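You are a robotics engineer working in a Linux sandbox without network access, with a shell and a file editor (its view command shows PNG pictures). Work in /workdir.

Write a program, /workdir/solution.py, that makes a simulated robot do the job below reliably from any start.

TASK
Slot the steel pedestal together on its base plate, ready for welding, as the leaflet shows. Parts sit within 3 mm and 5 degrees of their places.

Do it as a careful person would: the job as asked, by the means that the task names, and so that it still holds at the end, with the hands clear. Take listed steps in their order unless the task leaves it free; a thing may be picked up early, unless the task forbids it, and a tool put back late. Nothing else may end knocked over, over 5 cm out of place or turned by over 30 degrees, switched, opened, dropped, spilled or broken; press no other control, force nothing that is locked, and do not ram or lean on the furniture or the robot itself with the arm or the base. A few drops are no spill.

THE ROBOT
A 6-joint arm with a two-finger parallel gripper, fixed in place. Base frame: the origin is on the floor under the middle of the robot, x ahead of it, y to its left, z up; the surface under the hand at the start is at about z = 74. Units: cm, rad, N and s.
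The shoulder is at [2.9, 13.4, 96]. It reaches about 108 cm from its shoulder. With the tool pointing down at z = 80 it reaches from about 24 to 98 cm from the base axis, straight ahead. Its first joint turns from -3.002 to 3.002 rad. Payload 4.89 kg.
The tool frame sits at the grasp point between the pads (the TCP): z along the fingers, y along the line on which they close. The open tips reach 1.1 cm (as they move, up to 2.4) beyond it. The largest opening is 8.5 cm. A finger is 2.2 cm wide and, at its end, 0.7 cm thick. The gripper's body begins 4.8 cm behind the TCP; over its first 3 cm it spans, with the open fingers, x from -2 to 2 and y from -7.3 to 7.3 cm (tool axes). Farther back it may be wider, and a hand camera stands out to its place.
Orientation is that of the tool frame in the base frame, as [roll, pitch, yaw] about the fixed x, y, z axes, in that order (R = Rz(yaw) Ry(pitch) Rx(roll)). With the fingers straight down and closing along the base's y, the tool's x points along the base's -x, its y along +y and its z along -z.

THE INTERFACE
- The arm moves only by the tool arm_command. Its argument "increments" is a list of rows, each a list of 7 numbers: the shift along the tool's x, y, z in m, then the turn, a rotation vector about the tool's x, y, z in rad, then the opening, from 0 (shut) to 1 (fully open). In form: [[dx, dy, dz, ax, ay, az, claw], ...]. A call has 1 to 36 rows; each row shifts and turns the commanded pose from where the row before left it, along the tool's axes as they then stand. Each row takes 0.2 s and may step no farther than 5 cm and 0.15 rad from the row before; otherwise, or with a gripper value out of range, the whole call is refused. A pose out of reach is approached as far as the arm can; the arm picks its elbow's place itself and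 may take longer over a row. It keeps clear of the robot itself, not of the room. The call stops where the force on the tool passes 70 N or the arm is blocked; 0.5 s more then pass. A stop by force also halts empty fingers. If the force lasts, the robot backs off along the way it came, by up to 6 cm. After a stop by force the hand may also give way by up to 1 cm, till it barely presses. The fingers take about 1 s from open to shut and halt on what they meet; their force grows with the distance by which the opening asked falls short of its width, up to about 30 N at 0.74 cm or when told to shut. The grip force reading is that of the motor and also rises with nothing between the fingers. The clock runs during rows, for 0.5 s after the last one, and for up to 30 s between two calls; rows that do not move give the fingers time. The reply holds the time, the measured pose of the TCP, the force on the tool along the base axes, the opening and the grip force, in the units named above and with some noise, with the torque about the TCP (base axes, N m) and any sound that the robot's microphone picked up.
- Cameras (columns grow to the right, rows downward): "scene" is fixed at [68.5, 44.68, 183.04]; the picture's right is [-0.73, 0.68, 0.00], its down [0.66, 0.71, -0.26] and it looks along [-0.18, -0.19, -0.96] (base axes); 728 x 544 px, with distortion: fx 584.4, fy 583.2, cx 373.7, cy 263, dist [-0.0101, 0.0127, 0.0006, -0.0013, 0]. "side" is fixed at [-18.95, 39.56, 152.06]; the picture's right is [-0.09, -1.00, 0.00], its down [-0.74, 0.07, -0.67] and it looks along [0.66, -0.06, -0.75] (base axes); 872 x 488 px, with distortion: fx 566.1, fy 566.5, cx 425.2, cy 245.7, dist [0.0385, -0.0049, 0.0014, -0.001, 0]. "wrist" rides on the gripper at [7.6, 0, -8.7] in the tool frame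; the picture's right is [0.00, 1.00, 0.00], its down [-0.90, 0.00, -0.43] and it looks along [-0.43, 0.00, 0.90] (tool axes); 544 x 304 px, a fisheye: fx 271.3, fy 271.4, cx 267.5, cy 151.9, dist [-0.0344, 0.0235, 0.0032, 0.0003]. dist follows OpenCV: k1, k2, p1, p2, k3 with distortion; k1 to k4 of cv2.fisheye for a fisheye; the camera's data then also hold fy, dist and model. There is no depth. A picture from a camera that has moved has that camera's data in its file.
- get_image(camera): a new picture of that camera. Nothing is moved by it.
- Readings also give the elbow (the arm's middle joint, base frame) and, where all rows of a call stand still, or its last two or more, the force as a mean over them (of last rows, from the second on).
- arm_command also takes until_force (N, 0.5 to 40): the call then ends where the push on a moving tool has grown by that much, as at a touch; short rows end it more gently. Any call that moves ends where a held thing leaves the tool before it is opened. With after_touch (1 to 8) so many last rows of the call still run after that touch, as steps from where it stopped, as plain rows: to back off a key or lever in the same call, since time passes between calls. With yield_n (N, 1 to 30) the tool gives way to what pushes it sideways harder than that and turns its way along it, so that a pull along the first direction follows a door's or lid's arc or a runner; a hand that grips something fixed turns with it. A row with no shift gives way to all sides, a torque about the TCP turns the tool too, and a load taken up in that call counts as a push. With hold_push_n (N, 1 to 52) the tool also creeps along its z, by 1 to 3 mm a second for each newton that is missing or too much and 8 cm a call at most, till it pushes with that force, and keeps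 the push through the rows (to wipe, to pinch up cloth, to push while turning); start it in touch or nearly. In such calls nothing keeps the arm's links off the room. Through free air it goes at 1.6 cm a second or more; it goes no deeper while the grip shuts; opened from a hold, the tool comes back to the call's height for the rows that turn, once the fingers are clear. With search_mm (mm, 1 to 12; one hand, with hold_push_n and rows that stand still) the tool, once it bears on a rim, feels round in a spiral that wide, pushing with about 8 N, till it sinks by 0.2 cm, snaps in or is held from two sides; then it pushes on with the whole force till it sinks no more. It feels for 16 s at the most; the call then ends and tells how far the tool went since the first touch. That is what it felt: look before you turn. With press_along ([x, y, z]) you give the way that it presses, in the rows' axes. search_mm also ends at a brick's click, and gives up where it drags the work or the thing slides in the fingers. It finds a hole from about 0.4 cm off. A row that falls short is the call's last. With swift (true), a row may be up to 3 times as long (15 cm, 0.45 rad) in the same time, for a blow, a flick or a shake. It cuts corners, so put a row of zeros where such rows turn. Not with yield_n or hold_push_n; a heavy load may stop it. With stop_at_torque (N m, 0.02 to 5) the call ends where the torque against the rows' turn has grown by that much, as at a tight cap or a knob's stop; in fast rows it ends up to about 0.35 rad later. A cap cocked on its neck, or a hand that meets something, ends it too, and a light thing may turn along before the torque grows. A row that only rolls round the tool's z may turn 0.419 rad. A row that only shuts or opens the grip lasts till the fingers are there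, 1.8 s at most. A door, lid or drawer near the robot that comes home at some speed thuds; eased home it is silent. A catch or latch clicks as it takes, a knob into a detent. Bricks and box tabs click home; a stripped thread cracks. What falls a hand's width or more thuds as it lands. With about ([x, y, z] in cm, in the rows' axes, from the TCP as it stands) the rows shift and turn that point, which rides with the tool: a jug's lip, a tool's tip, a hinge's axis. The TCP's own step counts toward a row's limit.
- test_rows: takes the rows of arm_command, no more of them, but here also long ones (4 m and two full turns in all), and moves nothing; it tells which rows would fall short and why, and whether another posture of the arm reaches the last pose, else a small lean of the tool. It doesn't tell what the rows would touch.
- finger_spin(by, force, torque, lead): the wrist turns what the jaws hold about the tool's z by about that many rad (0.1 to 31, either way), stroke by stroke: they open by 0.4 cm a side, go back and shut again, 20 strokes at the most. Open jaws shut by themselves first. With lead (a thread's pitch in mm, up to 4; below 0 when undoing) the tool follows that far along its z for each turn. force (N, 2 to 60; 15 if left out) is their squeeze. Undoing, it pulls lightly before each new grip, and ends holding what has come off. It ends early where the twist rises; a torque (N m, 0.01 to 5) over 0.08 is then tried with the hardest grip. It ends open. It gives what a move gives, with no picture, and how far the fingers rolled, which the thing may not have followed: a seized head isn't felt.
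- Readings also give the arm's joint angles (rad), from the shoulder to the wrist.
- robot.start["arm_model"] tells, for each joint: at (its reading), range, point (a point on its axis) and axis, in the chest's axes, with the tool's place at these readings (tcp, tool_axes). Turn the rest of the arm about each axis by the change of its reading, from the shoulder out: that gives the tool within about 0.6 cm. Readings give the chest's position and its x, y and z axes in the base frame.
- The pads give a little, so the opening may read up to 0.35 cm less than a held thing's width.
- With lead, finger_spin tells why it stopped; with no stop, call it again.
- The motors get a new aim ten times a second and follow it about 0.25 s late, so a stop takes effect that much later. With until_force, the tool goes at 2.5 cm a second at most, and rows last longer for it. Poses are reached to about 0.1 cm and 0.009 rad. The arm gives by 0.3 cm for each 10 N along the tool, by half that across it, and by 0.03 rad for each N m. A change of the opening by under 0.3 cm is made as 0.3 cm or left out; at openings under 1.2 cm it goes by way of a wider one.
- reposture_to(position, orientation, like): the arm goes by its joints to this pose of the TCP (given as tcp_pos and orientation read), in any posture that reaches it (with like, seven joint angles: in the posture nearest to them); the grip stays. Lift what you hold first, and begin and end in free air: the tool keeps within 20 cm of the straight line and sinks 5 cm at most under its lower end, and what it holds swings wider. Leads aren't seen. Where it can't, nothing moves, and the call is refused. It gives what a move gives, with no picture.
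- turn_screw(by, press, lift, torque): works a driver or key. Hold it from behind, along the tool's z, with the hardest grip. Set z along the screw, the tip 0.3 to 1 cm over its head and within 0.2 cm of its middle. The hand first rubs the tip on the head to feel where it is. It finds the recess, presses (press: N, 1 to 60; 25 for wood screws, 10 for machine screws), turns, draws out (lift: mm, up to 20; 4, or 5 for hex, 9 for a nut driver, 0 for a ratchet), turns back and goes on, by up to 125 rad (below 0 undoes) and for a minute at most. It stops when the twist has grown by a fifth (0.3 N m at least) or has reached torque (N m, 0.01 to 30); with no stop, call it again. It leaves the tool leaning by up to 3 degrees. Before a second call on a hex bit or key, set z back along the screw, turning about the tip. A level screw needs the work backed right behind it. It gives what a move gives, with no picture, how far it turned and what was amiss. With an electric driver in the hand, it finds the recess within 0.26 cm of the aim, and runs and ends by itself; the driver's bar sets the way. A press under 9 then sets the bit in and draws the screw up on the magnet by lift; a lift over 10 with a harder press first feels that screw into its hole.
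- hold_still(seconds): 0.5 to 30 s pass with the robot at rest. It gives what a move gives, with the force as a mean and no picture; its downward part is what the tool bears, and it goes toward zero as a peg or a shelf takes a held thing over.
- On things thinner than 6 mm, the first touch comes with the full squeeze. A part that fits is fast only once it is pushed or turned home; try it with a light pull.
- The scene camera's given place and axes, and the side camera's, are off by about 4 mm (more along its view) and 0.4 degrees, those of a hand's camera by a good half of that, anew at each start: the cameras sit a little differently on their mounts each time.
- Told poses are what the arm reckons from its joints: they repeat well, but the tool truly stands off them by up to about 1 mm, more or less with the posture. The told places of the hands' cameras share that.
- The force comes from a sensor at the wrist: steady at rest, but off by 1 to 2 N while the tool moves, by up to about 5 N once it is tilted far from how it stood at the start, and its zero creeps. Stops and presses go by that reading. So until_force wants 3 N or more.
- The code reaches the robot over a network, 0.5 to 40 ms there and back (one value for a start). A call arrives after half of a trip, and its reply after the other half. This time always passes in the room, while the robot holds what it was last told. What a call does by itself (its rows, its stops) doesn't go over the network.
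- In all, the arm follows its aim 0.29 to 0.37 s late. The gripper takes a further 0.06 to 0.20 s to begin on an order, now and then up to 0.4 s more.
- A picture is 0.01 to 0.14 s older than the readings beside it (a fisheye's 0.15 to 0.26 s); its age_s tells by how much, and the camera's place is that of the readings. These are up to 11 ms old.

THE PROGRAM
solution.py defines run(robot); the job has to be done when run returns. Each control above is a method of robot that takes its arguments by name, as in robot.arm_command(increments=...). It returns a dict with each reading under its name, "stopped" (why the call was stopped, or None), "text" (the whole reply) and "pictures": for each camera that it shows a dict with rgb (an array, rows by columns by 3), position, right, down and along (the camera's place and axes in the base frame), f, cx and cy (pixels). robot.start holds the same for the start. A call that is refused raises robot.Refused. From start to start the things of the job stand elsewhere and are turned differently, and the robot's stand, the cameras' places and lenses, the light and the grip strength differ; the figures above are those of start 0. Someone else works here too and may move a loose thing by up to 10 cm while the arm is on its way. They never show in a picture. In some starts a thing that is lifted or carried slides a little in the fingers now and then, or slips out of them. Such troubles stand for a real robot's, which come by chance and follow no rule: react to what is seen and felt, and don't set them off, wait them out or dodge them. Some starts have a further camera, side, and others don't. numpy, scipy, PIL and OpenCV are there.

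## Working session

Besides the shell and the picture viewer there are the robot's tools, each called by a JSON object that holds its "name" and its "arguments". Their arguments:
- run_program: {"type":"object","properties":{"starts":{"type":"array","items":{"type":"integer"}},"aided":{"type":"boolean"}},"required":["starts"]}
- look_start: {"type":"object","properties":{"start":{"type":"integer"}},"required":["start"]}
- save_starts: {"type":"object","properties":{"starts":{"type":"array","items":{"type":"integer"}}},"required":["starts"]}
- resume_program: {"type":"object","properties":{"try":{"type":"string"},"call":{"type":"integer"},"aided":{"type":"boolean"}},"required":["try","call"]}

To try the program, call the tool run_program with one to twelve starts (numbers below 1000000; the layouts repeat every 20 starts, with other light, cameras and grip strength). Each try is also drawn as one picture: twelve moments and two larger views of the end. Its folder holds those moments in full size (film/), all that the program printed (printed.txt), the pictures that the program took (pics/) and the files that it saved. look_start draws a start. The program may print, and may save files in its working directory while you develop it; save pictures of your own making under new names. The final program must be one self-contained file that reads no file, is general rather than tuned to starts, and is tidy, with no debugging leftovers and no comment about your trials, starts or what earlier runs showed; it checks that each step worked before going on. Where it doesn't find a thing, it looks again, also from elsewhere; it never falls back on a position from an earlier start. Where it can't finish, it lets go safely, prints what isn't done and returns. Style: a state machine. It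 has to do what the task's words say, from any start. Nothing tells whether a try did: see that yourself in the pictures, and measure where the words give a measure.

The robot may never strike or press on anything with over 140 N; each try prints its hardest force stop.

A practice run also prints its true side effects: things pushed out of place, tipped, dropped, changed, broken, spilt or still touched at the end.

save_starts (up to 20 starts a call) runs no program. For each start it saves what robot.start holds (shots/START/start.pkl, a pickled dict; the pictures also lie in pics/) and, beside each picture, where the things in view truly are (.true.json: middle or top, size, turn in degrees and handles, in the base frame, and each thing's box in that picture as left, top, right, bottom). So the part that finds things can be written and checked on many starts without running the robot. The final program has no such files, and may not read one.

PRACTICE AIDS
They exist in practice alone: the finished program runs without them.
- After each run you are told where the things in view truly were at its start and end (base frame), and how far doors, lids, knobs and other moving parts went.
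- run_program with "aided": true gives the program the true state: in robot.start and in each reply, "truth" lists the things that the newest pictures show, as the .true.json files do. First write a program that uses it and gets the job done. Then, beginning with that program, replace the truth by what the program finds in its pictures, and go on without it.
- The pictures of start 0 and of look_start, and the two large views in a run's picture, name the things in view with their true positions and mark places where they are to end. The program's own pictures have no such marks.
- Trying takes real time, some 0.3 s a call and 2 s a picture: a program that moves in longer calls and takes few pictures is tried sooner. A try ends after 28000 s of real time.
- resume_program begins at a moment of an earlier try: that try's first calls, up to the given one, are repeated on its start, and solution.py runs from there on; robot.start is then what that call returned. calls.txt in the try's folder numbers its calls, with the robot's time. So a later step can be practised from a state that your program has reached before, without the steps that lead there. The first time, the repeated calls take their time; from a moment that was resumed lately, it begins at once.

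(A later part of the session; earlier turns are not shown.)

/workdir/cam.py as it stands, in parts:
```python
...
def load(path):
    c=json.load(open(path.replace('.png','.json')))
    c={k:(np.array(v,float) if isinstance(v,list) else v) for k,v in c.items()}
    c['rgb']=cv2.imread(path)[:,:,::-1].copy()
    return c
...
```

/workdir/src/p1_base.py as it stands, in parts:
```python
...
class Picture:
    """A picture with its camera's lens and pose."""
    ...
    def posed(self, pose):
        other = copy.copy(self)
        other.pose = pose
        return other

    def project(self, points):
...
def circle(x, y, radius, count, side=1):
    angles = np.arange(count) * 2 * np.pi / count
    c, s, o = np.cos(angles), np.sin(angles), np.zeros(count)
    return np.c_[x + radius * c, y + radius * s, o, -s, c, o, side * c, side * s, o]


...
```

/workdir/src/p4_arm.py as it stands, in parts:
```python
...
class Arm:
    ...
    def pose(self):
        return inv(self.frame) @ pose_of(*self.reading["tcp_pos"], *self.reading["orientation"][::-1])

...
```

```bash
cd /workdir; wc -l src/*; cat runs/009_start0/printed.txt | sed 's/np.float64//; s/; the commanded pose.*//; s/stopped in row//' | grep -v "^== \(choose\|release\|inspect\|grasp\)" | cut -c1-190 | head -150
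```

```text
   56 src/dev.py
  212 src/p1_base.py
   86 src/p2_find.py
  122 src/p3_parts.py
   98 src/p4_arm.py
  337 src/p5_job.py
  911 total
== survey  call 0 t=0.0 w=8.52
     find_fixture ([45.5, 36.5, 0.0], [-45.0, 0.0, 0.0], 0.91)
   [3] pic wrist tcp [-0.01, -7.95, 35.99] 
   [4] pic scene tcp [-0.01, -7.95, 35.99] 
   [5] pic side tcp [-0.01, -7.95, 35.99] 
     find_leaflet ([7.8, 20.2, 0.0], [16.0, 0.0, 0.0], 0.86)
== calibrate  call 5 t=7.3 w=8.52
   [7] pic wrist tcp [0.03, -4.47, 17.47] 
     fit_edges ([0.747, 0.108, 0.966, -0.007, 0.0, 0.0, -0.0, 0.0, 0.0, -0.0], (0.96))
     fit_edges ([0.717, 0.156, 0.984, -0.006, 0.0, 0.0, -0.0, 0.0, 0.0, -0.0], (0.98))
   [9] pic wrist tcp [3.44, -0.33, 13.87] 
   [11] pic wrist tcp [0.87, 0.08, 8.47] 
   [13] pic wrist tcp [-2.0, 0.11, 13.89] 
   [15] pic wrist tcp [0.62, 0.16, 8.5] 
   [17] pic wrist tcp [0.76, 0.0, 8.5] 
   [20] t=37.1 ['until_force'] at [0.76, 0.17, 3.36] F [0.0, 0.2, 0.4] M [0.0, -0.03, 0.02] w 0.0 |  19: the force on the tool changed by as much as was asked
     fit_edges ([0.546, 0.009, 0.99, 0.008, -0.013, -0.093, -0.083, -0.013, 0.007, 0.001], (0.96))
== approach long web call 21 t=38.0 w=0.0
   [23] pic wrist tcp [-28.04, 2.07, 15.47] TRUE-exp [0.11, 0.28, 0.01] at [-27.89, 2.28, 3.71] yaw -45.0 tilt 0
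     fit_edges ([0.007, 0.234, -0.0, 0.001, -0.0, 0.0], (0.88))
   [25] pic wrist tcp [-28.02, 2.09, 10.07] TRUE-exp [0.11, 0.28, 0.01] at [-27.89, 2.28, 3.71] yaw -45.0 tilt 0
     fit_edges ([0.017, 0.248, -0.0, 0.001, -0.0, 0.0], (0.9))
   [30] t=51.0 ['until_force'] at [-28.04, 1.95, 5.66] F [0.2, 0.4, 0.2] M [-0.04, 0.03, 0.01] w 2.0 | None
   [32] pic wrist tcp [-28.04, 2.14, 5.64] TRUE-exp [0.1, -0.01, 0.01] at [-27.89, 2.14, 3.71] yaw -45.0 tilt 1
     fit_edges ([0.016, -0.018, -0.0, 0.0, -0.0, -0.0], (0.71))
== carry long web call 33 t=54.4 w=0.4
   [35] pic wrist tcp [-0.09, 1.89, 8.67] TRUE-exp [0.08, -0.05, 0.08] at [0.03, 1.83, 6.81] yaw -44.0 tilt 0
     fit_edges ([0.017, -0.008, -0.0, 0.0, -0.0, -0.0], (0.63))
== insert long web call 35 t=57.7 w=0.4
   [38] t=62.6 ['until_force'] at [-0.03, 2.01, 5.25] F [0.1, 0.5, -2.3] M [-0.02, -0.02, -0.05] w 0.4 |  9: the force on the tool changed by as much as was asked
   [39] pic wrist tcp [-0.03, 2.01, 5.25] TRUE-exp [0.09, 0.04, -0.0] at [0.11, 2.04, 3.31] yaw -45.0 tilt 0
     fit_edges ([0.035, 0.009, 0.0, 0.0, -0.0, -0.0], (0.62))
   [43] pic wrist tcp [-0.07, 1.95, 15.5] TRUE-exp [0.09, 0.04, -0.0] at [0.11, 2.04, 3.31] yaw -45.0 tilt 0
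== approach long web call 43 t=66.9 w=1.4
   [45] pic wrist tcp [-28.05, 6.99, 15.5] TRUE-exp [0.15, 0.23, 0.01] at [-27.85, 7.23, 3.71] yaw -45.0 tilt 0
     fit_edges ([0.06, 0.244, -0.0, -0.0, 0.0, 0.0], (0.89))
   [47] pic wrist tcp [-28.05, 7.03, 10.06] TRUE-exp [0.15, 0.23, 0.01] at [-27.85, 7.23, 3.71] yaw -45.0 tilt 0
     fit_edges ([0.053, 0.244, -0.0, 0.0, -0.0, -0.0], (0.9))
   [50] t=76.3 ['until_force'] at [-28.0, 6.98, 5.64] F [-0.3, -0.1, 0.2] M [0.02, -0.04, -0.01] w 2.0 | None
   [52] pic wrist tcp [-28.0, 7.11, 5.63] TRUE-exp [0.15, -0.04, 0.01] at [-27.85, 7.08, 3.71] yaw -45.0 tilt 1
     fit_edges ([0.045, 0.001, -0.0, 0.0, -0.0, 0.0], (0.67))
== carry long web call 53 t=79.6 w=0.4
   [55] pic wrist tcp [0.01, -2.08, 8.63] TRUE-exp [0.14, -0.05, 0.01] at [0.14, -2.13, 6.71] yaw -45.0 tilt 0
     fit_edges ([0.022, -0.026, -0.0, 0.0, -0.0, -0.0], (0.6))
== insert long web call 55 t=83.1 w=0.4
   [58] t=87.1 ['until_force'] at [-0.02, -1.97, 6.08] F [-0.3, 0.1, -2.3] M [0.0, -0.03, -0.01] w 0.4 |  6: the force on the tool changed by as much as was asked
   [59] t=105.2 ['hold_push_n', 'search_mm', 'press_along'] at [-0.08, -2.16, 5.24] F [-2.1, 5.2, 6.4] M [-0.03, -0.11, -0.57] w 0.44 | None
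   [60] pic wrist tcp [-0.08, -2.16, 5.24] TRUE-exp [0.22, 0.01, -0.0] at [0.14, -2.13, 3.31] yaw -45.0 tilt 1
     fit_edges ([0.046, 0.025, -0.0, -0.0, -0.0, 0.0], (0.77))
   [64] pic wrist tcp [-0.0, -2.31, 15.13] TRUE-exp [0.15, 0.08, -0.0] at [0.07, -2.06, 3.31] yaw -45.0 tilt 0
== approach cross rib call 64 t=110.0 w=1.4
   [66] pic wrist tcp [24.63, -2.75, 15.17] TRUE-exp [0.1, -0.19, 0.01] at [24.6, -3.19, 2.91] yaw -45.0 tilt 0
     fit_edges ([-0.019, -0.188, 0.0, -0.006, -0.0, -0.0], (1.0))
   [68] pic wrist tcp [24.63, -2.78, 8.73] TRUE-exp [0.1, -0.19, 0.01] at [24.6, -3.19, 2.91] yaw -45.0 tilt 0
     fit_edges ([-0.025, -0.192, 0.0, -0.003, -0.0, 0.0], (0.94))
   [73] t=121.4 ['until_force'] at [24.46, -2.97, 4.61] F [-0.2, -0.2, 0.7] M [0.04, -0.03, 0.01] w 2.0 | None
   [75] pic wrist tcp [24.5, -3.11, 4.58] TRUE-exp [0.05, -0.0, 0.01] at [24.53, -3.11, 2.91] yaw -45.0 tilt 1
     fit_edges ([-0.008, 0.022, -0.0, 0.0, 0.0, 0.0], (0.94))
== carry cross rib call 76 t=124.6 w=0.4
   [78] pic wrist tcp [0.0, -0.08, 12.76] TRUE-exp [0.03, 0.07, 0.03] at [0.02, -0.01, 11.11] yaw 46.0 tilt 0
     fit_edges ([0.068, 0.102, -0.0, 0.0, 0.0, -0.0], (0.86))
== insert cross rib call 78 t=128.9 w=0.4
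   [81] t=134.9 ['until_force'] at [0.03, 0.01, 7.66] F [0.1, 0.1, 0.6] M [-0.02, 0.02, 0.0] w 0.4 |  16: the force on the tool changed by as much as was asked
   [82] t=152.3 ['hold_push_n', 'search_mm', 'press_along'] at [0.06, 0.17, 7.56] F [-3.6, -1.6, 6.0] M [-0.19, 0.2, -0.03] w 0.4 | None
   [83] t=169.2 ['hold_push_n', 'search_mm', 'press_along'] at [0.06, 0.17, 7.41] F [0.5, -1.0, 5.3] M [-0.09, 0.02, -0.02] w 0.4 | None
   [84] t=175.8 ['hold_push_n', 'search_mm', 'press_along'] at [0.13, 0.1, 7.37] F [-1.0, 1.0, 0.8] M [-0.01, 0.03, -0.01] w 0.4 |  3: it sank and bears again, or is held from two sides
   [85] pic wrist tcp [0.13, 0.1, 7.37] TRUE-exp [0.04, 0.05, 0.02] at [0.16, 0.13, 5.71] yaw 45.0 tilt 6
     fit_edges ([-0.008, 0.073, -0.0, 0.0, 0.0, -0.0], (0.94))
   [89] pic wrist tcp [0.13, 0.08, 15.44] TRUE-exp [-0.03, 0.4, -0.18] at [0.09, 0.49, 5.51] yaw 45.0 tilt 10
== approach cross rib call 89 t=179.9 w=1.4
   [91] pic wrist tcp [24.58, 1.98, 15.5] TRUE-exp [0.07, -0.16, 0.01] at [24.57, 1.84, 2.91] yaw -45.0 tilt 0
     fit_edges ([0.031, -0.22, 0.0, -0.011, -0.0, -0.0], (1.0))
   [93] pic wrist tcp [24.6, 2.03, 9.11] TRUE-exp [0.07, -0.16, 0.01] at [24.57, 1.84, 2.91] yaw -45.0 tilt 0
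     fit_edges ([0.027, -0.2, 0.0, -0.004, -0.0, -0.0], (0.86))
   [96] t=190.3 ['until_force'] at [24.49, 2.02, 4.65] F [-0.2, 0.1, 0.3] M [0.0, -0.01, 0.01] w 2.0 | None
   [98] pic wrist tcp [24.49, 1.87, 4.6] TRUE-exp [0.08, -0.03, 0.01] at [24.57, 1.84, 2.91] yaw -45.0 tilt 1
     fit_edges ([0.032, 0.011, -0.0, 0.0, -0.0, -0.0], (0.94))
== carry cross rib call 99 t=193.6 w=0.4
   [101] pic wrist tcp [-5.55, -0.03, 12.73] TRUE-exp [-0.01, 0.14, -0.02] at [-5.57, 0.11, 11.01] yaw 45.0 tilt 0
     fit_edges ([0.066, 0.089, 0.0, 0.0, -0.0, -0.0], (0.94))
== insert cross rib call 101 t=197.9 w=0.4
   [104] t=205.9 ['until_force'] at [-5.43, -0.05, 5.22] F [-1.0, -0.8, 0.9] M [0.05, -0.05, 0.0] w 0.4 |  25: the force on the tool changed by as much as was asked
   [105] pic wrist tcp [-5.43, -0.05, 5.22] TRUE-exp [0.01, 0.16, -0.01] at [-5.42, 0.11, 3.51] yaw 45.0 tilt 0
     fit_edges ([0.069, 0.088, -0.0, 0.0, 0.0, 0.0], (0.97))
   [109] pic wrist tcp [-5.5, -0.03, 15.52] TRUE-exp [0.08, 0.09, -0.01] at [-5.35, 0.04, 3.51] yaw 45.0 tilt 0
== approach cross rib call 109 t=210.2 w=1.4
   [111] pic wrist tcp [24.45, 7.17, 15.57] TRUE-exp [0.11, -0.22, 0.01] at [24.61, 6.78, 2.91] yaw -45.0 tilt 0
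     fit_edges ([0.059, -0.193, -0.0, -0.007, 0.0, -0.0], (1.0))
   [113] pic wrist tcp [24.36, 7.21, 9.11] TRUE-exp [0.11, -0.22, 0.01] at [24.61, 6.78, 2.91] yaw -45.0 tilt 0
     fit_edges ([0.063, -0.193, 0.0, -0.0, -0.0, 0.0], (0.96))
   [117] t=221.6 ['until_force'] at [24.5, 7.05, 4.64] F [-0.2, -0.3, 0.3] M [0.07, -0.02, 0.0] w 2.0 | None
   [119] pic wrist tcp [24.48, 6.88, 4.63] TRUE-exp [0.17, -0.02, 0.01] at [24.69, 6.86, 2.91] yaw -45.0 tilt 1
     fit_edges ([0.078, 0.014, -0.0, 0.0, 0.0, -0.0], (0.94))
== carry cross rib call 120 t=224.8 w=0.4
   [122] pic wrist tcp [5.44, -0.03, 12.64] TRUE-exp [0.02, 0.17, -0.0] at [5.47, 0.16, 10.91] yaw 45.0 tilt 0
     fit_edges ([0.15, 0.086, -0.0, 0.0, 0.0, -0.0], (0.94))
== insert cross rib call 122 t=229.1 w=0.4
   [127] t=237.4 ['until_force'] at [5.55, 0.03, 7.69] F [-0.4, -0.3, 1.1] M [0.02, -0.12, -0.01] w 0.4 |  17: the force on the tool changed by as much as was asked
   [128] t=254.7 ['hold_push_n', 'search_mm', 'press_along'] at [5.57, 0.15, 7.69] F [-0.8, -0.5, 5.2] M [0.06, -0.03, 0.03] w 0.4 | None
   [129] t=271.6 ['hold_push_n', 'search_mm', 'press_along'] at [5.56, 0.25, 7.68] F [0.0, 0.6, 5.3] M [0.01, 0.0, 0.02] w 0.4 | None
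   [130] t=278.0 ['hold_push_n', 'search_mm', 'press_along'] at [5.65, 0.28, 7.7] F [-1.5, 1.3, 0.8] M [0.04, -0.12, 0.03] w 0.4 |  3: it sank and bears again, or is held from two sides
   [131] pic wrist tcp [5.65, 0.28, 7.7] TRUE-exp [-0.03, 0.12, 0.04] at [5.61, 0.44, 6.01] yaw 44.0 tilt 0
     fit_edges ([0.116, 0.102, -0.0, 0.0, 0.0, -0.0], (1.0))
   [135] pic wrist tcp [5.62, 0.26, 15.44] TRUE-exp [-0.03, 0.12, 0.04] at [5.61, 0.44, 6.01] yaw 44.0 tilt 0
== approach end plate call 135 t=282.2 w=1.4
   [137] pic wrist tcp [-22.96, -4.96, 15.47] TRUE-exp [0.07, 0.23, -0.04] at [-22.93, -4.77, 3.41] yaw -45.0 tilt 0
     fit_edges ([-0.049, 0.189, -0.0, 0.004, 0.0, 0.0], (1.0))
   [139] pic wrist tcp [-22.96, -5.04, 10.05] TRUE-exp [0.07, 0.23, -0.04] at [-22.93, -4.77, 3.41] yaw -45.0 tilt 0
     fit_edges ([-0.034, 0.196, 0.0, 0.001, 0.0, 0.0], (1.0))
   [141] t=291.3 ['until_force'] at [-22.95, -5.01, 5.57] F [-0.5, -0.4, 0.6] M [0.07, -0.06, 0.01] w 2.0 | None
   [143] pic wrist tcp [-22.95, -4.89, 5.59] TRUE-exp [0.06, -0.03, 0.06] at [-22.93, -4.91, 3.51] yaw -45.0 tilt 1
     fit_edges ([-0.054, 0.005, -0.0, 0.0, -0.0, 0.0], (0.89))
== carry end plate call 144 t=294.8 w=0.4
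   [146] pic wrist tcp [7.8, -0.02, 12.74] TRUE-exp [-0.01, -0.0, 0.01] at [7.8, -0.07, 10.61] yaw 45.0 tilt 0
     fit_edges ([0.1, 0.084, 0.0, 0.0, -0.0, 0.0], (0.94))
== insert end plate call 146 t=298.9 w=0.4
   [150] t=304.0 ['until_force'] at [7.81, 0.08, 10.18] F [-1.0, -0.3, 0.6] M [0.06, -0.14, 0.01] w 0.4 |  6: the force on the tool changed by as much as was asked
   [151] t=310.7 ['hold_push_n', 'search_mm', 'press_along'] at [8.0, 0.0, 6.62] F [0.2, -0.5, 0.9] M [0.1, 0.01, -0.01] w 0.4 |  3: it sank and bears again, or is held from two sides
   [152] t=324.5 ['hold_push_n', 'search_mm', 'press_along'] at [9.03, -0.04, 6.04] F [-0.2, 0.1, 2.1] M [0.08, -0.08, -0.01] w 0.4 |  3: it sank and bears again, or is held from two sides
   [153] t=341.8 ['hold_push_n', 'search_mm', 'press_along'] at [9.17, -0.11, 6.05] F [-0.3, -1.6, 8.1] M [0.02, -0.04, 0.01] w 0.4 | None
   [154] pic wrist tcp [9.17, -0.11, 6.05] TRUE-exp [-0.03, 0.07, -0.0] at [9.07, -0.08, 3.91] yaw 48.0 tilt 2
     fit_edges ([0.057, 0.125, -0.0, 0.0, 0.0, -0.0], (0.94))
   [158] pic wrist tcp [9.17, -0.13, 15.21] TRUE-exp [3.66, 0.88, -2.9] at [12.75, 0.73, 1.01] yaw 53.0 tilt 104
== approach end plate call 158 t=347.0 w=1.4
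   [160] pic wrist tcp [-32.97, -5.66, 15.29] TRUE-exp [0.03, 0.32, -0.04] at [-32.97, -4.68, 3.41] yaw -45.0 tilt 0
     fit_edges ([0.002, -0.292, -0.0, 0.006, -0.0, -0.0], (0.31))
   [162] pic wrist tcp [-32.97, -5.58, 9.92] TRUE-exp [0.03, 0.32, -0.04] at [-32.97, -4.68, 3.41] yaw -45.0 tilt 0
     fit_edges ([0.004, -0.298, -0.0, 0.021, -0.0, -0.0], (0.33))
   [165] t=357.4 ['until_force'] at [-33.02, -5.03, 5.62] F [0.4, -0.7, 0.8] M [0.12, 0.05, 0.0] w 2.0 | None
   [167] pic wrist tcp [-33.0, -4.84, 5.64] TRUE-exp [0.03, -0.0, 0.06] at [-32.97, -4.82, 3.51] yaw -45.0 tilt 1
     fit_edges ([-0.003, 0.01, 0.0, 0.0, -0.0, -0.0], (0.94))
== carry end plate call 168 t=360.9 w=0.4
   [170] pic wrist tcp [-7.79, -0.01, 12.86] TRUE-exp [0.03, 0.05, 0.04] at [-7.76, 0.06, 10.71] yaw 45.0 tilt 0
     fit_edges ([0.087, 0.077, -0.0, 0.0, 0.0, 0.0], (0.81))
== insert end plate call 170 t=365.0 w=0.4
   [173] t=372.4 ['until_force'] at [-7.7, 0.02, 5.96] F [0.0, -0.8, -1.4] M [0.0, -0.05, -0.02] w 0.4 |  23: the force on the tool changed by as much as was asked
   [174] t=381.4 ['hold_push_n', 'search_mm', 'press_along'] at [-7.72, 0.04, 5.22] F [0.0, -1.5, 0.6] M [0.02, -0.02, -0.02] w 0.4 |  3: it sank and bears again, or is held from two sides
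   [175] pic wrist tcp [-7.72, 0.04, 5.22] TRUE-exp [-0.04, 0.03, 0.08] at [-7.76, 0.06, 3.11] yaw 45.0 tilt 0
     fit_edges ([0.063, 0.08, -0.0, 0.0, 0.0, -0.0], (0.94))
   [179] pic wrist tcp [-7.72, 0.06, 15.51] TRUE-exp [0.03, -0.04, -0.02] at [-7.69, -0.01, 3.01] yaw 45.0 tilt 0
== approach top plate call 179 t=385.7 w=1.4
   [181] pic wrist tcp [31.13, -10.98, 15.43] TRUE-exp [-0.02, -0.29, -0.04] at [29.48, -11.29, 2.61] yaw -45.0 tilt 0
     fit_edges ([-0.08, -0.268, 0.0, 0.001, -0.0, 0.0], (0.99))
   [183] pic wrist tcp [30.99, -11.24, 8.25] TRUE-exp [0.06, -0.02, -0.04] at [29.48, -11.29, 2.61] yaw -45.0 tilt 0
     fit_edges ([0.012, 0.024, 0.0, -0.0, 0.0, 0.0], (0.96))
   [185] t=395.6 ['until_force'] at [31.0, -11.24, 3.74] F [0.0, -0.4, 0.6] M [0.07, 0.0, 0.01] w 7.2 | None
   [187] pic wrist tcp [30.99, -11.25, 3.74] TRUE-exp [0.05, -0.03, 0.06] at [29.48, -11.29, 2.71] yaw -45.0 tilt 0
     fit_edges ([-0.016, 0.01, 0.007, -0.0, 0.0, -0.0], (0.99))
== carry top plate call 188 t=398.9 w=5.6
   [190] pic wrist tcp [1.58, -0.01, 10.3] TRUE-exp [0.06, 0.08, 0.0] at [0.09, 0.06, 9.21] yaw -45.0 tilt 0
```

```bash
cd /workdir; ls runs/009_start0 runs/009_start0/pics | head -30 | tr '\n' ' '; cat > lg.py <<'E'
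import pickle,json,glob,sys,os
exec(''.join(open(f).read() for f in sorted(glob.glob('/workdir/src/p[1-9]_*.py'))))
np.set_printoptions(precision=3,suppress=True,linewidth=170)
def rawpic(path):
    d=json.load(open(path[:-4]+'.json')); d['rgb']=cv2.imread(path)[:,:,::-1]; return Picture(d)
def runlog(name):
    d=f'/workdir/runs/{name}'; L=pickle.load(open(d+'/log.pkl','rb'))
    files=sorted(f for f in glob.glob(d+'/pics/*.png') if not os.path.basename(f).startswith('000'))
    assert len(files)==len(L),(len(files),len(L))
    for e,f in zip(L,files): e['file']=f
    return L
def pic(e):
    p=rawpic(e['file']); return p.posed(inv(e['frame'])@p.pose@(e['mount'] if e['cam']=='wrist' else np.eye(4)))
def dots(p,P,col=(255,0,0),im=None,r=1,s=1,g=.75):
    if im is None: im=cv2.resize((255*(p.rgb/255)**g).astype('u1'),None,fx=s,fy=s,interpolation=cv2.INTER_CUBIC)
    for q in p.project(P):
        cv2.circle(im,tuple(int((x+.5)*s) for x in np.clip(q,-1e4,1e4)),r,col,-1)
    return im
def sheet(ims,cols,out,scale=1):
    ims=[cv2.resize(i,None,fx=scale,fy=scale,interpolation=cv2.INTER_AREA if scale<1 else cv2.INTER_CUBIC) for i in ims]
    H=max(i.shape[0] for i in ims);W=max(i.shape[1] for i in ims)
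    ims=[np.pad(i,((0,H-i.shape[0]),(0,W-i.shape[1]),(0,0))) for i in ims]
    while len(ims)%cols: ims.append(ims[0]*0)
    cv2.imwrite(out,np.vstack([np.hstack(ims[i:i+cols]) for i in range(0,len(ims),cols)])[:,:,::-1])
def label(im,t): cv2.putText(im,str(t),(3,14),0,.5,(255,255,0),1); return im
def ypr(P): return np.degrees(Rotation.from_matrix(P[:3,:3]).as_euler('xyz'))[::-1]
E
python3 - <<'E'
exec(open('/workdir/lg.py').read())
L=runlog('009_start0')
for e in L:
    if e['cam']=='wrist' and e['n']<130:
        p=rawpic(e['file']); T=e['frame']@e['tcp']; c=inv(T)@p.pose
        print(e['n'],e['state'],e['file'][-13:],T[:3,3],ypr(T),c[:3,3],ypr(c))
E
```

```text
runs/009_start0: calls.txt film film.png log.pkl pics printed.txt solution.py  runs/009_start0/pics: 000_scene.json 000_scene.png 000_side.json 000_side.png 000_wrist.json 000_wrist.png 004_wrist.json 004_wrist.png 005_scene.json 005_scene.png 006_side.json 006_side.png 008_wrist.json 008_wrist.png 011_wrist.json 011_wrist.png 013_wrist.json 013_wrist.png 016_wrist.json 016_wrist.png 3 survey 004_wrist.png [ 39.87  30.88 109.99] [-134.989   11.287 -179.909] [ 7.589  0.073 -8.724] [ 90.032  -0.036 -25.548]
7 calibrate 008_wrist.png [42.36 33.32 91.47] [-134.989    0.115 -179.909] [ 7.577  0.101 -8.745] [ 90.057  -0.086 -25.474]
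9 calibrate 011_wrist.png [47.7  33.84 87.87] [-55.233   0.    179.737] [ 7.498  0.023 -8.71 ] [ 90.017  -0.024 -25.469]
11 calibrate 013_wrist.png [46.17 35.94 82.47] [-55.176   0.    179.977] [ 7.508  0.05  -8.71 ] [ 90.068  -0.052 -25.448]
13 calibrate 016_wrist.png [44.16 37.99 87.89] [134.874  -0.115 179.909] [ 7.654 -0.045 -8.705] [ 89.977   0.011 -25.532]
15 calibrate 018_wrist.png [46.05 36.18 82.5 ] [134.874  -0.115 179.909] [ 7.697 -0.017 -8.745] [ 89.971   0.035 -25.539]
17 calibrate 021_wrist.png [46.04 35.96 82.5 ] [-134.989    0.115 -179.966] [ 7.598  0.102 -8.685] [ 90.012  -0.084 -25.54 ]
23 approach 029_wrist.png [27.35 57.26 89.46] [ 135.505    0.229 -179.737] [ 7.63  -0.029 -8.721] [ 90.013  -0.018 -25.473]
25 approach 031_wrist.png [27.38 57.25 84.06] [ 135.505    0.229 -179.737] [ 7.658 -0.001 -8.731] [ 90.006   0.005 -25.492]
32 grasp 039_wrist.png [27.4  57.3  79.63] [135.218   0.172 179.794] [ 7.653 -0.01  -8.713] [ 90.088   0.068 -25.539]
35 carry 043_wrist.png [47.15 37.53 82.66] [ 135.505    0.115 -179.68 ] [ 7.676 -0.024 -8.735] [ 89.994   0.097 -25.561]
39 insert 048_wrist.png [47.28 37.57 79.24] [ 135.39     0.057 -179.794] [ 7.642  0.007 -8.688] [ 89.98   -0.009 -25.614]
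43 inspect 053_wrist.png [47.21 37.56 89.49] [ 135.39     0.057 -179.794] [ 7.663 -0.    -8.728] [ 89.989   0.007 -25.618]
45 approach 055_wrist.png [30.79 60.77 89.49] [135.39   -0.115 179.966] [ 7.661  0.008 -8.705] [ 90.01    0.029 -25.542]
47 approach 058_wrist.png [30.82 60.8  84.05] [135.39   -0.115 179.966] [ 7.662 -0.006 -8.725] [ 90.028   0.04  -25.549]
52 grasp 064_wrist.png [30.91 60.82 79.62] [135.103  -0.115 179.622] [ 7.669 -0.013 -8.745] [ 89.994   0.101 -25.552]
55 carry 068_wrist.png [44.44 34.63 82.62] [135.39   -0.115 179.909] [ 7.676 -0.026 -8.705] [ 90.006   0.006 -25.525]
60 insert 074_wrist.png [44.32 34.63 79.23] [135.734   0.    179.393] [ 7.66  -0.001 -8.71 ] [ 90.057   0.025 -25.545]
64 inspect 078_wrist.png [44.27 34.47 89.12] [136.593   0.    179.909] [ 7.683  0.001 -8.73 ] [ 90.042   0.015 -25.55 ]
66 approach 081_wrist.png [61.53 16.89 89.16] [ 136.135    0.172 -179.622] [ 7.653  0.01  -8.713] [ 90.03    0.049 -25.582]
68 approach 083_wrist.png [61.51 16.87 82.72] [ 136.077    0.172 -179.68 ] [ 7.682 -0.031 -8.743] [ 89.995   0.006 -25.569]
75 grasp 091_wrist.png [61.18 16.73 78.57] [ 135.333   -0.401 -179.794] [ 7.684 -0.001 -8.716] [ 90.092   0.012 -25.602]
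78 carry 095_wrist.png [45.84 36.06 86.75] [-134.416    0.     179.508] [ 7.559  0.103 -8.729] [ 90.015  -0.071 -25.518]
85 insert 104_wrist.png [46.05 36.1  81.36] [-135.505   -0.401  179.909] [ 7.579  0.068 -8.717] [ 89.981  -0.067 -25.5  ]
89 inspect 109_wrist.png [46.04 36.08 89.43] [-135.505   -0.401  179.909] [ 7.586  0.075 -8.727] [ 90.001  -0.088 -25.529]
91 approach 111_wrist.png [64.81 20.3  89.49] [135.619   0.    179.977] [ 7.673 -0.02  -8.73 ] [ 89.996   0.039 -25.53 ]
93 approach 113_wrist.png [64.85 20.32 83.1 ] [ 135.734    0.    -179.966] [ 7.673 -0.013 -8.72 ] [ 90.109   0.113 -25.529]
98 grasp 119_wrist.png [64.67 20.28 78.59] [ 135.39    -0.115 -179.794] [ 7.683 -0.022 -8.735] [ 90.07    0.015 -25.599]
101 carry 122_wrist.png [41.91 39.99 86.72] [-134.588    0.    -179.977] [ 7.594  0.094 -8.73 ] [ 90.081  -0.017 -25.525]
105 insert 127_wrist.png [41.98 39.89 79.21] [-134.702   -0.115 -179.977] [ 7.562  0.085 -8.705] [ 90.006  -0.051 -25.48 ]
109 inspect 132_wrist.png [41.95 39.95 89.51] [-134.702   -0.115 -179.977] [ 7.562  0.071 -8.705] [ 89.995  -0.036 -25.479]
111 approach 134_wrist.png [68.35 24.09 89.56] [135.906  -0.229 179.909] [ 7.68   0.    -8.689] [ 90.049  -0.005 -25.599]
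113 approach 136_wrist.png [68.32 24.18 83.1 ] [135.906  -0.229 179.909] [ 7.659 -0.021 -8.719] [ 90.054  -0.009 -25.606]
119 grasp 143_wrist.png [68.17 23.86 78.62] [ 135.218    0.286 -179.794] [ 7.671 -0.023 -8.728] [ 90.095   0.069 -25.564]
122 carry 146_wrist.png [49.75 32.28 86.63] [-134.817    0.     179.966] [ 7.566  0.1   -8.72 ] [ 90.062  -0.119 -25.522]
```

```bash
cd /workdir; cat runs/009_start1/printed.txt | sed 's/np.float64//; s/; the commanded pose.*//; s/stopped in row//; s/the force on the tool changed by as much as was asked/F/' | grep -v "^== \(choose\|release\|inspect\|grasp\|insert\)" | cut -c1-170 | head -230 | grep -v "yaw -45.0 tilt 0"
```

```text
== survey  call 0 t=0.0 w=8.52
     find_fixture ([45.5, 42.5, 0.0], [-45.0, 0.0, 0.0], 0.84)
   [3] pic wrist tcp [0.05, -8.01, 35.97] 
   [4] pic scene tcp [0.05, -8.01, 35.97] 
   [5] pic side tcp [0.05, -8.01, 35.97] 
     find_leaflet ([-16.2, 18.6, 0.0], [-12.0, 0.0, 0.0], 0.2)
== calibrate  call 5 t=7.4 w=8.52
   [7] pic wrist tcp [0.01, -4.46, 17.49] 
     fit_edges ([-0.338, 0.683, 1.198, -0.001, -0.0, -0.0, 0.0, 0.0, 0.0, 0.0], (0.94))
     fit_edges ([-0.355, 0.683, 1.261, -0.0, -0.0, -0.0, 0.0, 0.0, 0.0, 0.0], (0.97))
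   [9] pic wrist tcp [2.33, 0.17, 13.88] 
   [11] pic wrist tcp [-0.21, 0.64, 8.47] 
   [13] pic wrist tcp [-3.08, 0.69, 13.88] 
   [15] pic wrist tcp [-0.51, 0.62, 8.44] 
   [17] pic wrist tcp [-0.37, 0.56, 8.5] 
   [20] t=36.5 ['until_force'] at [-0.4, 0.65, 3.4] F [0.3, 0.1, 0.9] M [0.0, 0.01, 0.01] w 0.0 |  17: F
     fit_edges ([-0.131, 0.701, 1.03, 0.002, -0.243, -0.152, 0.189, -0.003, 0.001, -0.002], (0.96))
== approach long web call 21 t=37.5 w=0.0
     fit_edges ([-0.022, 0.061, -0.0, 0.001, 0.0, -0.0], (0.92))
     fit_edges ([-0.031, 0.057, -0.0, 0.001, -0.0, -0.0], (0.89))
   [30] t=50.5 ['until_force'] at [-27.98, 2.01, 5.58] F [-0.2, -0.1, 0.6] M [0.03, -0.02, 0.01] w 2.0 | None
   [32] pic wrist tcp [-27.97, 2.06, 5.58] TRUE-exp [-0.02, -0.01, -0.03] at [-28.01, 2.05, 3.67] yaw -45.0 tilt 1
     fit_edges ([-0.063, -0.121, -0.001, 0.0, 0.0, -0.0], (0.87))
== carry long web call 33 t=53.8 w=0.4
     fit_edges ([-0.052, -0.135, -0.001, 0.0, -0.0, -0.0], (0.85))
   [37] t=61.1 ['until_force'] at [0.02, 2.05, 5.16] F [0.0, 0.1, -1.9] M [0.01, -0.02, 0.0] w 0.4 |  9: F
     fit_edges ([-0.053, -0.062, -0.001, 0.0, -0.0, 0.0], (0.73))
== approach long web call 42 t=65.5 w=1.4
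     fit_edges ([-0.008, 0.069, 0.0, 0.0, -0.0, -0.0], (0.96))
     fit_edges ([-0.019, 0.061, -0.0, 0.0, -0.0, -0.0], (0.93))
   [48] t=73.9 ['until_force'] at [-27.95, 6.96, 5.65] F [0.1, -0.4, 0.5] M [0.06, 0.0, 0.0] w 2.0 | None
   [50] pic wrist tcp [-27.97, 7.04, 5.65] TRUE-exp [0.02, -0.04, -0.03] at [-28.0, 7.0, 3.67] yaw -45.0 tilt 1
     fit_edges ([-0.061, -0.11, -0.001, 0.0, -0.0, 0.0], (0.88))
== carry long web call 51 t=77.3 w=0.4
     fit_edges ([-0.11, -0.106, -0.001, 0.0, -0.0, 0.0], (0.87))
   [57] t=85.9 ['until_force'] at [0.06, -2.03, 6.14] F [0.6, 0.5, -1.4] M [0.02, 0.0, 0.03] w 0.4 |  6: F
   [58] t=89.9 ['hold_push_n', 'search_mm', 'press_along'] at [0.06, -1.96, 5.27] F [0.9, 0.2, -1.8] M [0.04, 0.01, 0.0] w 0.4 |  3: it sank and bears again, or is held f
     fit_edges ([-0.098, -0.065, -0.001, 0.0, -0.0, 0.0], (0.76))
== approach cross rib call 63 t=94.3 w=1.4
     fit_edges ([0.012, -0.024, 0.0, 0.002, -0.0, 0.0], (1.0))
     fit_edges ([0.006, -0.044, 0.0, -0.004, -0.0, -0.0], (1.0))
   [69] t=102.4 ['until_force'] at [24.51, -2.91, 4.58] F [-0.2, -0.3, 0.8] M [0.06, -0.05, 0.01] w 2.0 | None
     fit_edges ([-0.021, -0.075, 0.0, 0.0, -0.0, -0.0], (0.86))
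== carry cross rib call 72 t=105.9 w=0.4
   [74] pic wrist tcp [-0.01, 0.02, 12.67] TRUE-exp [0.01, 0.0, -0.03] at [-0.01, 0.01, 10.97] yaw 45.0 tilt 0
     fit_edges ([-0.123, 0.002, -0.0, -0.0, 0.0, -0.0], (0.92))
   [76] t=117.2 ['until_force'] at [0.0, 0.08, 5.19] F [0.2, 0.4, 0.8] M [-0.08, 0.06, 0.01] w 0.4 |  25: F
   [77] pic wrist tcp [0.0, 0.08, 5.19] TRUE-exp [-0.08, 0.02, -0.05] at [-0.08, 0.08, 3.47] yaw 45.0 tilt 0
     fit_edges ([0.104, 0.038, -0.0, -0.0, 0.0, -0.0], (0.86))
   [81] pic wrist tcp [-0.01, -0.02, 15.47] TRUE-exp [-0.08, 0.02, -0.05] at [-0.08, 0.08, 3.47] yaw 45.0 tilt 0
== approach cross rib call 81 t=121.6 w=1.4
     fit_edges ([-0.011, -0.056, -0.0, -0.005, 0.0, 0.0], (1.0))
     fit_edges ([0.003, -0.05, 0.0, -0.004, 0.0, 0.0], (1.0))
   [88] t=132.1 ['until_force'] at [24.45, 1.98, 4.6] F [0.1, -0.3, 0.3] M [0.05, 0.01, 0.02] w 2.0 | None
     fit_edges ([0.011, -0.094, -0.0, -0.0, 0.0, -0.0], (0.97))
== carry cross rib call 91 t=135.5 w=0.4
   [93] pic wrist tcp [-5.55, -0.01, 12.72] TRUE-exp [0.03, -0.04, -0.06] at [-5.53, 0.02, 10.97] yaw 45.0 tilt 0
     fit_edges ([0.124, -0.009, -0.0, -0.0, 0.0, -0.0], (0.67))
   [97] t=149.0 ['until_force'] at [-5.55, -0.04, 5.2] F [0.3, 0.0, 0.6] M [0.09, -0.1, 0.02] w 0.4 |  25: F
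   [98] pic wrist tcp [-5.55, -0.04, 5.2] TRUE-exp [0.03, -0.01, -0.04] at [-5.53, 0.02, 3.47] yaw 45.0 tilt 0
     fit_edges ([0.116, 0.004, -0.0, -0.0, 0.0, -0.0], (0.75))
   [102] pic wrist tcp [-5.5, -0.1, 15.46] TRUE-exp [0.03, -0.01, -0.04] at [-5.53, 0.02, 3.47] yaw 45.0 tilt 0
== approach cross rib call 102 t=153.4 w=1.4
     fit_edges ([0.047, -0.033, 0.0, 0.005, -0.0, 0.0], (1.0))
     fit_edges ([-0.013, -0.056, -0.0, -0.001, 0.0, -0.0], (0.97))
   [111] t=166.0 ['until_force'] at [24.46, 7.01, 4.63] F [-0.1, -0.3, 0.4] M [0.04, -0.05, 0.01] w 2.0 | None
     fit_edges ([-0.032, -0.104, 0.0, 0.0, -0.0, -0.0], (1.0))
== carry cross rib call 114 t=169.5 w=0.4
   [116] pic wrist tcp [5.53, -0.11, 12.8] TRUE-exp [0.04, -0.0, -0.0] at [5.58, -0.08, 11.07] yaw 45.0 tilt 0
     fit_edges ([-0.026, 0.036, -0.0, 0.0, -0.0, -0.0], (0.61))
   [119] t=181.8 ['until_force'] at [5.46, 0.04, 5.21] F [-0.1, 0.0, 0.8] M [-0.02, -0.01, 0.01] w 0.4 |  25: F
   [120] pic wrist tcp [5.46, 0.04, 5.21] TRUE-exp [-0.02, -0.0, -0.01] at [5.43, 0.06, 3.47] yaw 45.0 tilt 0
     fit_edges ([-0.051, 0.002, 0.0, -0.0, -0.0, -0.0], (0.72))
   [124] pic wrist tcp [5.48, -0.02, 15.52] TRUE-exp [-0.02, -0.0, -0.01] at [5.43, 0.06, 3.47] yaw 45.0 tilt 0
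== approach end plate call 124 t=186.2 w=1.4
     fit_edges ([0.015, 0.025, 0.0, -0.003, -0.0, 0.0], (0.97))
     fit_edges ([-0.019, 0.036, -0.0, -0.005, 0.0, 0.0], (0.97))
   [133] t=198.7 ['until_force'] at [-22.92, -4.98, 5.68] F [-0.1, -0.1, 0.3] M [0.01, -0.02, 0.02] w 2.0 | None
     fit_edges ([-0.029, -0.072, 0.0, 0.0, -0.0, -0.0], (0.83))
== carry end plate call 136 t=202.2 w=0.4
   [138] pic wrist tcp [7.84, 0.03, 12.83] TRUE-exp [0.0, -0.02, -0.04] at [7.84, -0.08, 10.57] yaw 45.0 tilt 0
     fit_edges ([-0.118, -0.015, 0.0, -0.0, -0.0, -0.0], (0.78))
   [141] t=214.2 ['until_force'] at [7.76, 0.12, 5.24] F [0.2, 0.1, 0.7] M [-0.02, 0.0, 0.03] w 0.4 |  25: F
   [142] pic wrist tcp [7.76, 0.12, 5.24] TRUE-exp [0.01, -0.04, -0.05] at [7.77, -0.01, 2.97] yaw 45.0 tilt 0
     fit_edges ([-0.108, -0.021, 0.0, -0.0, -0.0, -0.0], (0.78))
   [146] pic wrist tcp [7.8, 0.04, 15.52] TRUE-exp [0.01, -0.04, -0.05] at [7.77, -0.01, 2.97] yaw 45.0 tilt 0
== approach end plate call 146 t=218.6 w=1.4
     fit_edges ([0.011, 0.075, 0.0, 0.003, -0.0, 0.0], (0.94))
     fit_edges ([-0.017, 0.065, -0.0, 0.001, 0.0, 0.0], (0.96))
   [155] t=231.0 ['until_force'] at [-32.94, -4.97, 5.67] F [0.0, -0.1, 0.3] M [0.01, -0.01, 0.02] w 2.0 | None
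     fit_edges ([-0.024, -0.111, 0.0, 0.0, -0.0, -0.0], (0.75))
== carry end plate call 158 t=234.5 w=0.4
   [160] pic wrist tcp [-7.75, 0.03, 12.88] TRUE-exp [0.03, -0.03, -0.0] at [-7.72, -0.05, 10.67] yaw 45.0 tilt 0
     fit_edges ([-0.03, -0.004, -0.0, -0.0, 0.0, -0.0], (0.78))
   [165] t=248.8 ['until_force'] at [-7.8, 0.14, 5.25] F [0.3, 0.3, 0.7] M [-0.01, 0.0, 0.03] w 0.4 |  25: F
   [166] pic wrist tcp [-7.8, 0.14, 5.25] TRUE-exp [-0.0, -0.07, -0.07] at [-7.79, 0.02, 2.97] yaw 45.0 tilt 0
     fit_edges ([-0.081, 0.001, -0.0, 0.0, 0.0, -0.0], (0.78))
   [170] pic wrist tcp [-7.8, 0.12, 15.51] TRUE-exp [-0.0, -0.07, -0.07] at [-7.79, 0.02, 2.97] yaw 45.0 tilt 0
== approach top plate call 170 t=253.2 w=1.4
     fit_edges ([-0.005, -0.063, -0.0, -0.0, 0.0, 0.0], (1.0))
     fit_edges ([-0.012, -0.009, 0.0, 0.0, -0.0, 0.0], (1.0))
   [179] t=266.5 ['until_force'] at [31.16, -11.0, 3.78] F [0.0, 0.0, 0.1] M [0.0, 0.0, 0.02] w 7.2 | None
     fit_edges ([-0.019, -0.105, -0.003, -0.004, -0.0, 0.001], (0.99))
== carry top plate call 182 t=270.0 w=5.6
     fit_edges ([0.006, -0.063, -0.026, -0.005, 0.001, 0.001], (0.97))
   [186] t=277.0 ['until_force'] at [1.69, 0.04, 7.39] F [-0.3, 0.4, -2.7] M [-0.03, -0.05, 0.02] w 5.6 |  7: F
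     fit_edges ([-0.016, -0.08, 0.004, -0.006, 0.0, 0.001], (0.84))
== scan  call 191 t=281.6 w=6.68
   [193] pic wrist tcp [5.05, -3.14, 31.97] 
   [194] pic scene tcp [5.05, -3.14, 31.97] 
   [195] pic side tcp [5.05, -3.14, 31.97] 
   [197] pic wrist tcp [40.12, -3.28, 31.84] 
   [198] pic scene tcp [40.12, -3.28, 31.84] 
   [199] pic side tcp [40.12, -3.28, 31.84] 
== approach wide bush call 199 t=289.3 w=8.52
   [201] pic wrist tcp [40.42, 13.48, 15.4] TRUE-exp [-0.03, 0.44, -0.03] at [40.33, 14.2, 1.17] yaw 63.0 tilt 0
     fit_edges ([40.283, 14.08, 2.45, 1.217], (1.0))
     fit_edges ([40.283, 14.08, 2.45, 1.215], (0.97))
   [203] pic wrist tcp [40.4, 13.8, 7.7] TRUE-exp [0.04, 0.12, -0.03] at [40.33, 14.2, 1.17] yaw 63.0 tilt 0
     fit_edges ([40.29, 14.1, 2.382, 1.233], (0.97))
     fit_edges ([40.29, 14.096, 2.39, 1.232], (0.97))
   [208] t=302.3 ['until_force'] at [40.24, 14.1, 3.19] F [0.1, 0.0, 0.3] M [0.01, -0.01, 0.03] w 4.12 | None
   [210] pic wrist tcp [40.24, 14.1, 3.21] TRUE-exp [-0.06, 0.1, 0.14] at [40.19, 14.2, 1.27] yaw 63.0 tilt 0
     fit_edges ([-0.009, -0.022, 0.094, -0.0, -0.0, 0.0], (0.72))
== carry wide bush call 211 t=305.8 w=2.48
   [213] pic wrist tcp [-2.73, -0.12, 12.35] TRUE-exp [-0.03, 0.06, 0.1] at [-2.77, -0.06, 10.37] yaw 63.0 tilt 0
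     fit_edges ([-0.014, -0.018, 0.068, 0.0, 0.0, 0.0], (0.69))
   [217] t=316.0 ['until_force'] at [-2.74, 0.01, 8.86] F [-0.3, -0.1, 0.6] M [-0.02, -0.05, 0.01] w 2.48 |  8: F
   [218] pic wrist tcp [-2.74, 0.01, 8.86] TRUE-exp [-0.03, 0.07, 0.09] at [-2.77, 0.08, 6.87] yaw 63.0 tilt 0
     fit_edges ([-0.015, 0.044, 0.035, -0.0, -0.0, 0.0], (0.69))
   [222] pic wrist tcp [-2.75, -0.01, 15.51] TRUE-exp [-0.03, 0.07, -0.01] at [-2.77, 0.08, 6.77] yaw 63.0 tilt 0
== approach wide bush call 222 t=320.3 w=3.48
   [224] pic wrist tcp [36.91, 19.68, 15.43] TRUE-exp [-0.07, 0.67, -0.03] at [36.81, 20.43, 1.17] yaw -49.0 tilt 0
     fit_edges ([36.819, 20.316, 2.45, 1.213], (1.0))
     fit_edges ([36.819, 20.316, 2.45, 1.211], (1.0))
   [226] pic wrist tcp [36.85, 20.33, 7.79] TRUE-exp [-0.01, 0.11, -0.03] at [36.81, 20.43, 1.17] yaw -49.0 tilt 0
     fit_edges ([36.814, 20.309, 2.439, 1.225], (0.96))
     fit_edges ([36.817, 20.306, 2.455, 1.22], (0.96))
   [228] t=329.7 ['until_force'] at [36.84, 20.34, 3.22] F [0.3, 0.2, 0.1] M [-0.03, 0.02, 0.03] w 4.08 | None
   [230] pic wrist tcp [36.84, 20.34, 3.23] TRUE-exp [0.04, 0.05, 0.08] at [36.88, 20.36, 1.27] yaw -49.0 tilt 0
     fit_edges ([0.03, 0.285, -0.296, 0.0, 0.0, -0.0], (0.61))
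== carry wide bush call 231 t=333.2 w=2.48
   [233] pic wrist tcp [2.73, -0.01, 12.24] TRUE-exp [0.02, 0.11, -0.23] at [2.75, 0.07, 9.97] yaw -52.0 tilt 0
     fit_edges ([0.065, -0.106, -0.107, -0.0, 0.0, -0.0], (0.67))
   [235] t=340.5 ['until_force'] at [2.75, 0.01, 9.09] F [0.3, 0.0, 0.8] M [0.0, 0.01, 0.02] w 2.48 |  8: F
   [236] t=357.8 ['hold_push_n', 'search_mm', 'press_along'] at [2.71, 0.09, 9.11] F [-1.5, 0.1, 7.1] M [-0.01, 0.07, 0.03] w 2.48 | None
   [237] t=374.7 ['hold_push_n', 'search_mm', 'press_along'] at [2.82, 0.01, 9.08] F [-1.5, 3.5, 6.8] M [-0.01, 0.04, 0.05] w 2.48 | None
   [238] t=391.6 ['hold_push_n', 'search_mm', 'press_along'] at [2.59, -0.03, 9.07] F [8.3, -6.0, 6.5] M [-0.14, -0.16, 0.0] w 2.48 | None
   [239] pic wrist tcp [2.59, -0.03, 9.07] TRUE-exp [-0.0, 0.11, -0.16] at [2.61, 0.07, 6.87] yaw -57.0 tilt 0
     fit_edges ([0.101, -0.01, -0.113, -0.0, 0.0, -0.0], (0.67))
   [243] pic wrist tcp [2.19, -0.18, 15.23] TRUE-exp [-0.0, 0.11, -0.26] at [2.61, 0.07, 6.77] yaw -57.0 tilt 0
== approach lifting lug call 243 t=396.6 w=3.48
     fit_edges ([0.201, 0.063, 0.0, -0.0, 0.0, 0.0], (0.88))
     fit_edges ([0.053, 0.055, -0.0, -0.001, -0.0, 0.0], (0.84))
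   [250] t=406.8 ['until_force'] at [-23.97, -11.51, 4.07] F [0.4, 0.2, 0.2] M [-0.04, 0.03, 0.03] w 1.96 | None
     fit_edges ([-0.11, -0.094, -0.0, -0.0, -0.0, -0.0], (0.62))
== carry lifting lug call 253 t=410.3 w=0.4
   [255] pic wrist tcp [7.06, -0.01, 12.07] TRUE-exp [-0.07, -0.02, -0.0] at [6.99, -0.08, 10.77] yaw 45.0 tilt 0
     fit_edges ([-0.014, 0.082, -0.0, 0.0, 0.0, -0.0], (0.75))
   [258] t=419.1 ['until_force'] at [6.98, 0.08, 9.17] F [0.4, 0.7, 0.8] M [-0.02, 0.04, 0.02] w 0.4 |  7: F
   [259] pic wrist tcp [6.98, 0.08, 9.17] TRUE-exp [0.01, 0.03, -0.0] at [6.99, 0.06, 7.87] yaw 45.0 tilt 0
     fit_edges ([-0.058, 0.026, -0.0, 0.0, 0.0, -0.0], (0.69))
   [263] pic wrist tcp [6.98, 0.1, 15.52] TRUE-exp [0.01, 0.03, -0.0] at [6.99, 0.06, 7.87] yaw 45.0 tilt 0
== approach lifting lug call 263 t=423.2 w=1.4
     fit_edges ([0.012, 0.083, 0.0, 0.0, 0.0, 0.0], (0.81))
     fit_edges ([0.206, 0.057, 0.0, -0.002, 0.0, 0.0], (0.78))
   [269] t=432.7 ['until_force'] at [-31.96, -11.53, 4.05] F [0.1, 0.2, 0.1] M [-0.04, -0.01, 0.02] w 2.0 | None
     fit_edges ([-0.081, -0.129, -0.0, -0.0, 0.0, 0.0], (0.5))
== carry lifting lug call 272 t=436.1 w=0.4
   [274] pic wrist tcp [-7.0, 0.05, 12.13] TRUE-exp [-0.01, -0.06, -0.0] at [-7.01, -0.05, 10.87] yaw 45.0 tilt 0
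     fit_edges ([0.028, 0.043, -0.0, -0.0, -0.0, -0.0], (1.0))
   [276] t=443.6 ['until_force'] at [-7.02, 0.06, 9.15] F [0.4, 0.7, 1.0] M [0.01, -0.03, 0.03] w 0.4 |  7: F
   [277] pic wrist tcp [-7.02, 0.06, 9.15] TRUE-exp [0.01, -0.07, -0.02] at [-7.01, -0.05, 7.87] yaw 45.0 tilt 0
     fit_edges ([-0.124, 0.03, -0.0, -0.0, 0.0, 0.0], (0.88))
   [281] pic wrist tcp [-7.02, 0.0, 15.54] TRUE-exp [-0.06, -0.0, -0.02] at [-7.08, 0.02, 7.87] yaw 45.0 tilt 0
== approach corner boss call 281 t=447.8 w=1.4
   [283] pic wrist tcp [33.3, -18.96, 15.51] TRUE-exp [-0.59, 0.36, -0.03] at [32.69, -18.52, 1.17] yaw 64.0 tilt 0
     fit_edges ([32.772, -18.599, 2.45, 0.981], (1.0))
     fit_edges ([32.772, -18.599, 2.45, 0.979], (1.0))
   [285] pic wrist tcp [32.81, -18.67, 7.96] TRUE-exp [-0.09, 0.07, -0.03] at [32.69, -18.52, 1.17] yaw 64.0 tilt 0
     fit_edges ([32.738, -18.597, 2.437, 0.99], (0.99))
     fit_edges ([32.739, -18.6, 2.443, 0.989], (0.99))
   [289] t=459.8 ['until_force'] at [32.76, -18.6, 3.5] F [0.4, 0.0, 0.2] M [-0.01, 0.02, 0.03] w 3.6 | None
   [291] pic wrist tcp [32.78, -18.59, 3.44] TRUE-exp [-0.02, 0.14, 0.08] at [32.76, -18.45, 1.27] yaw 64.0 tilt 1
     fit_edges ([0.055, 0.168, -0.065, -0.0, 0.0, -0.0], (0.61))
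== carry corner boss call 292 t=463.1 w=2.0
   [294] pic wrist tcp [-10.31, 5.2, 7.03] TRUE-exp [-0.01, 0.08, 0.09] at [-10.32, 5.26, 4.87] yaw 94.0 tilt 1
     fit_edges ([-0.055, 0.029, -0.001, 0.0, 0.0, 0.0], (0.69))
   [296] t=471.5 ['until_force'] at [-10.27, 5.21, 3.51] F [0.5, 0.2, 0.7] M [0.0, 0.01, 0.02] w 2.0 |  8: F
   [297] pic wrist tcp [-10.27, 5.21, 3.51] TRUE-exp [-0.05, 0.05, 0.11] at [-10.32, 5.26, 1.37] yaw 94.0 tilt 0
     fit_edges ([0.029, 0.098, -0.03, -0.0, 0.0, -0.0], (0.39))
   [301] pic wrist tcp [-10.24, 5.21, 15.55] TRUE-exp [-0.05, 0.05, 0.01] at [-10.32, 5.26, 1.27] yaw 95.0 tilt 0
== approach corner boss call 301 t=476.1 w=3.04
```

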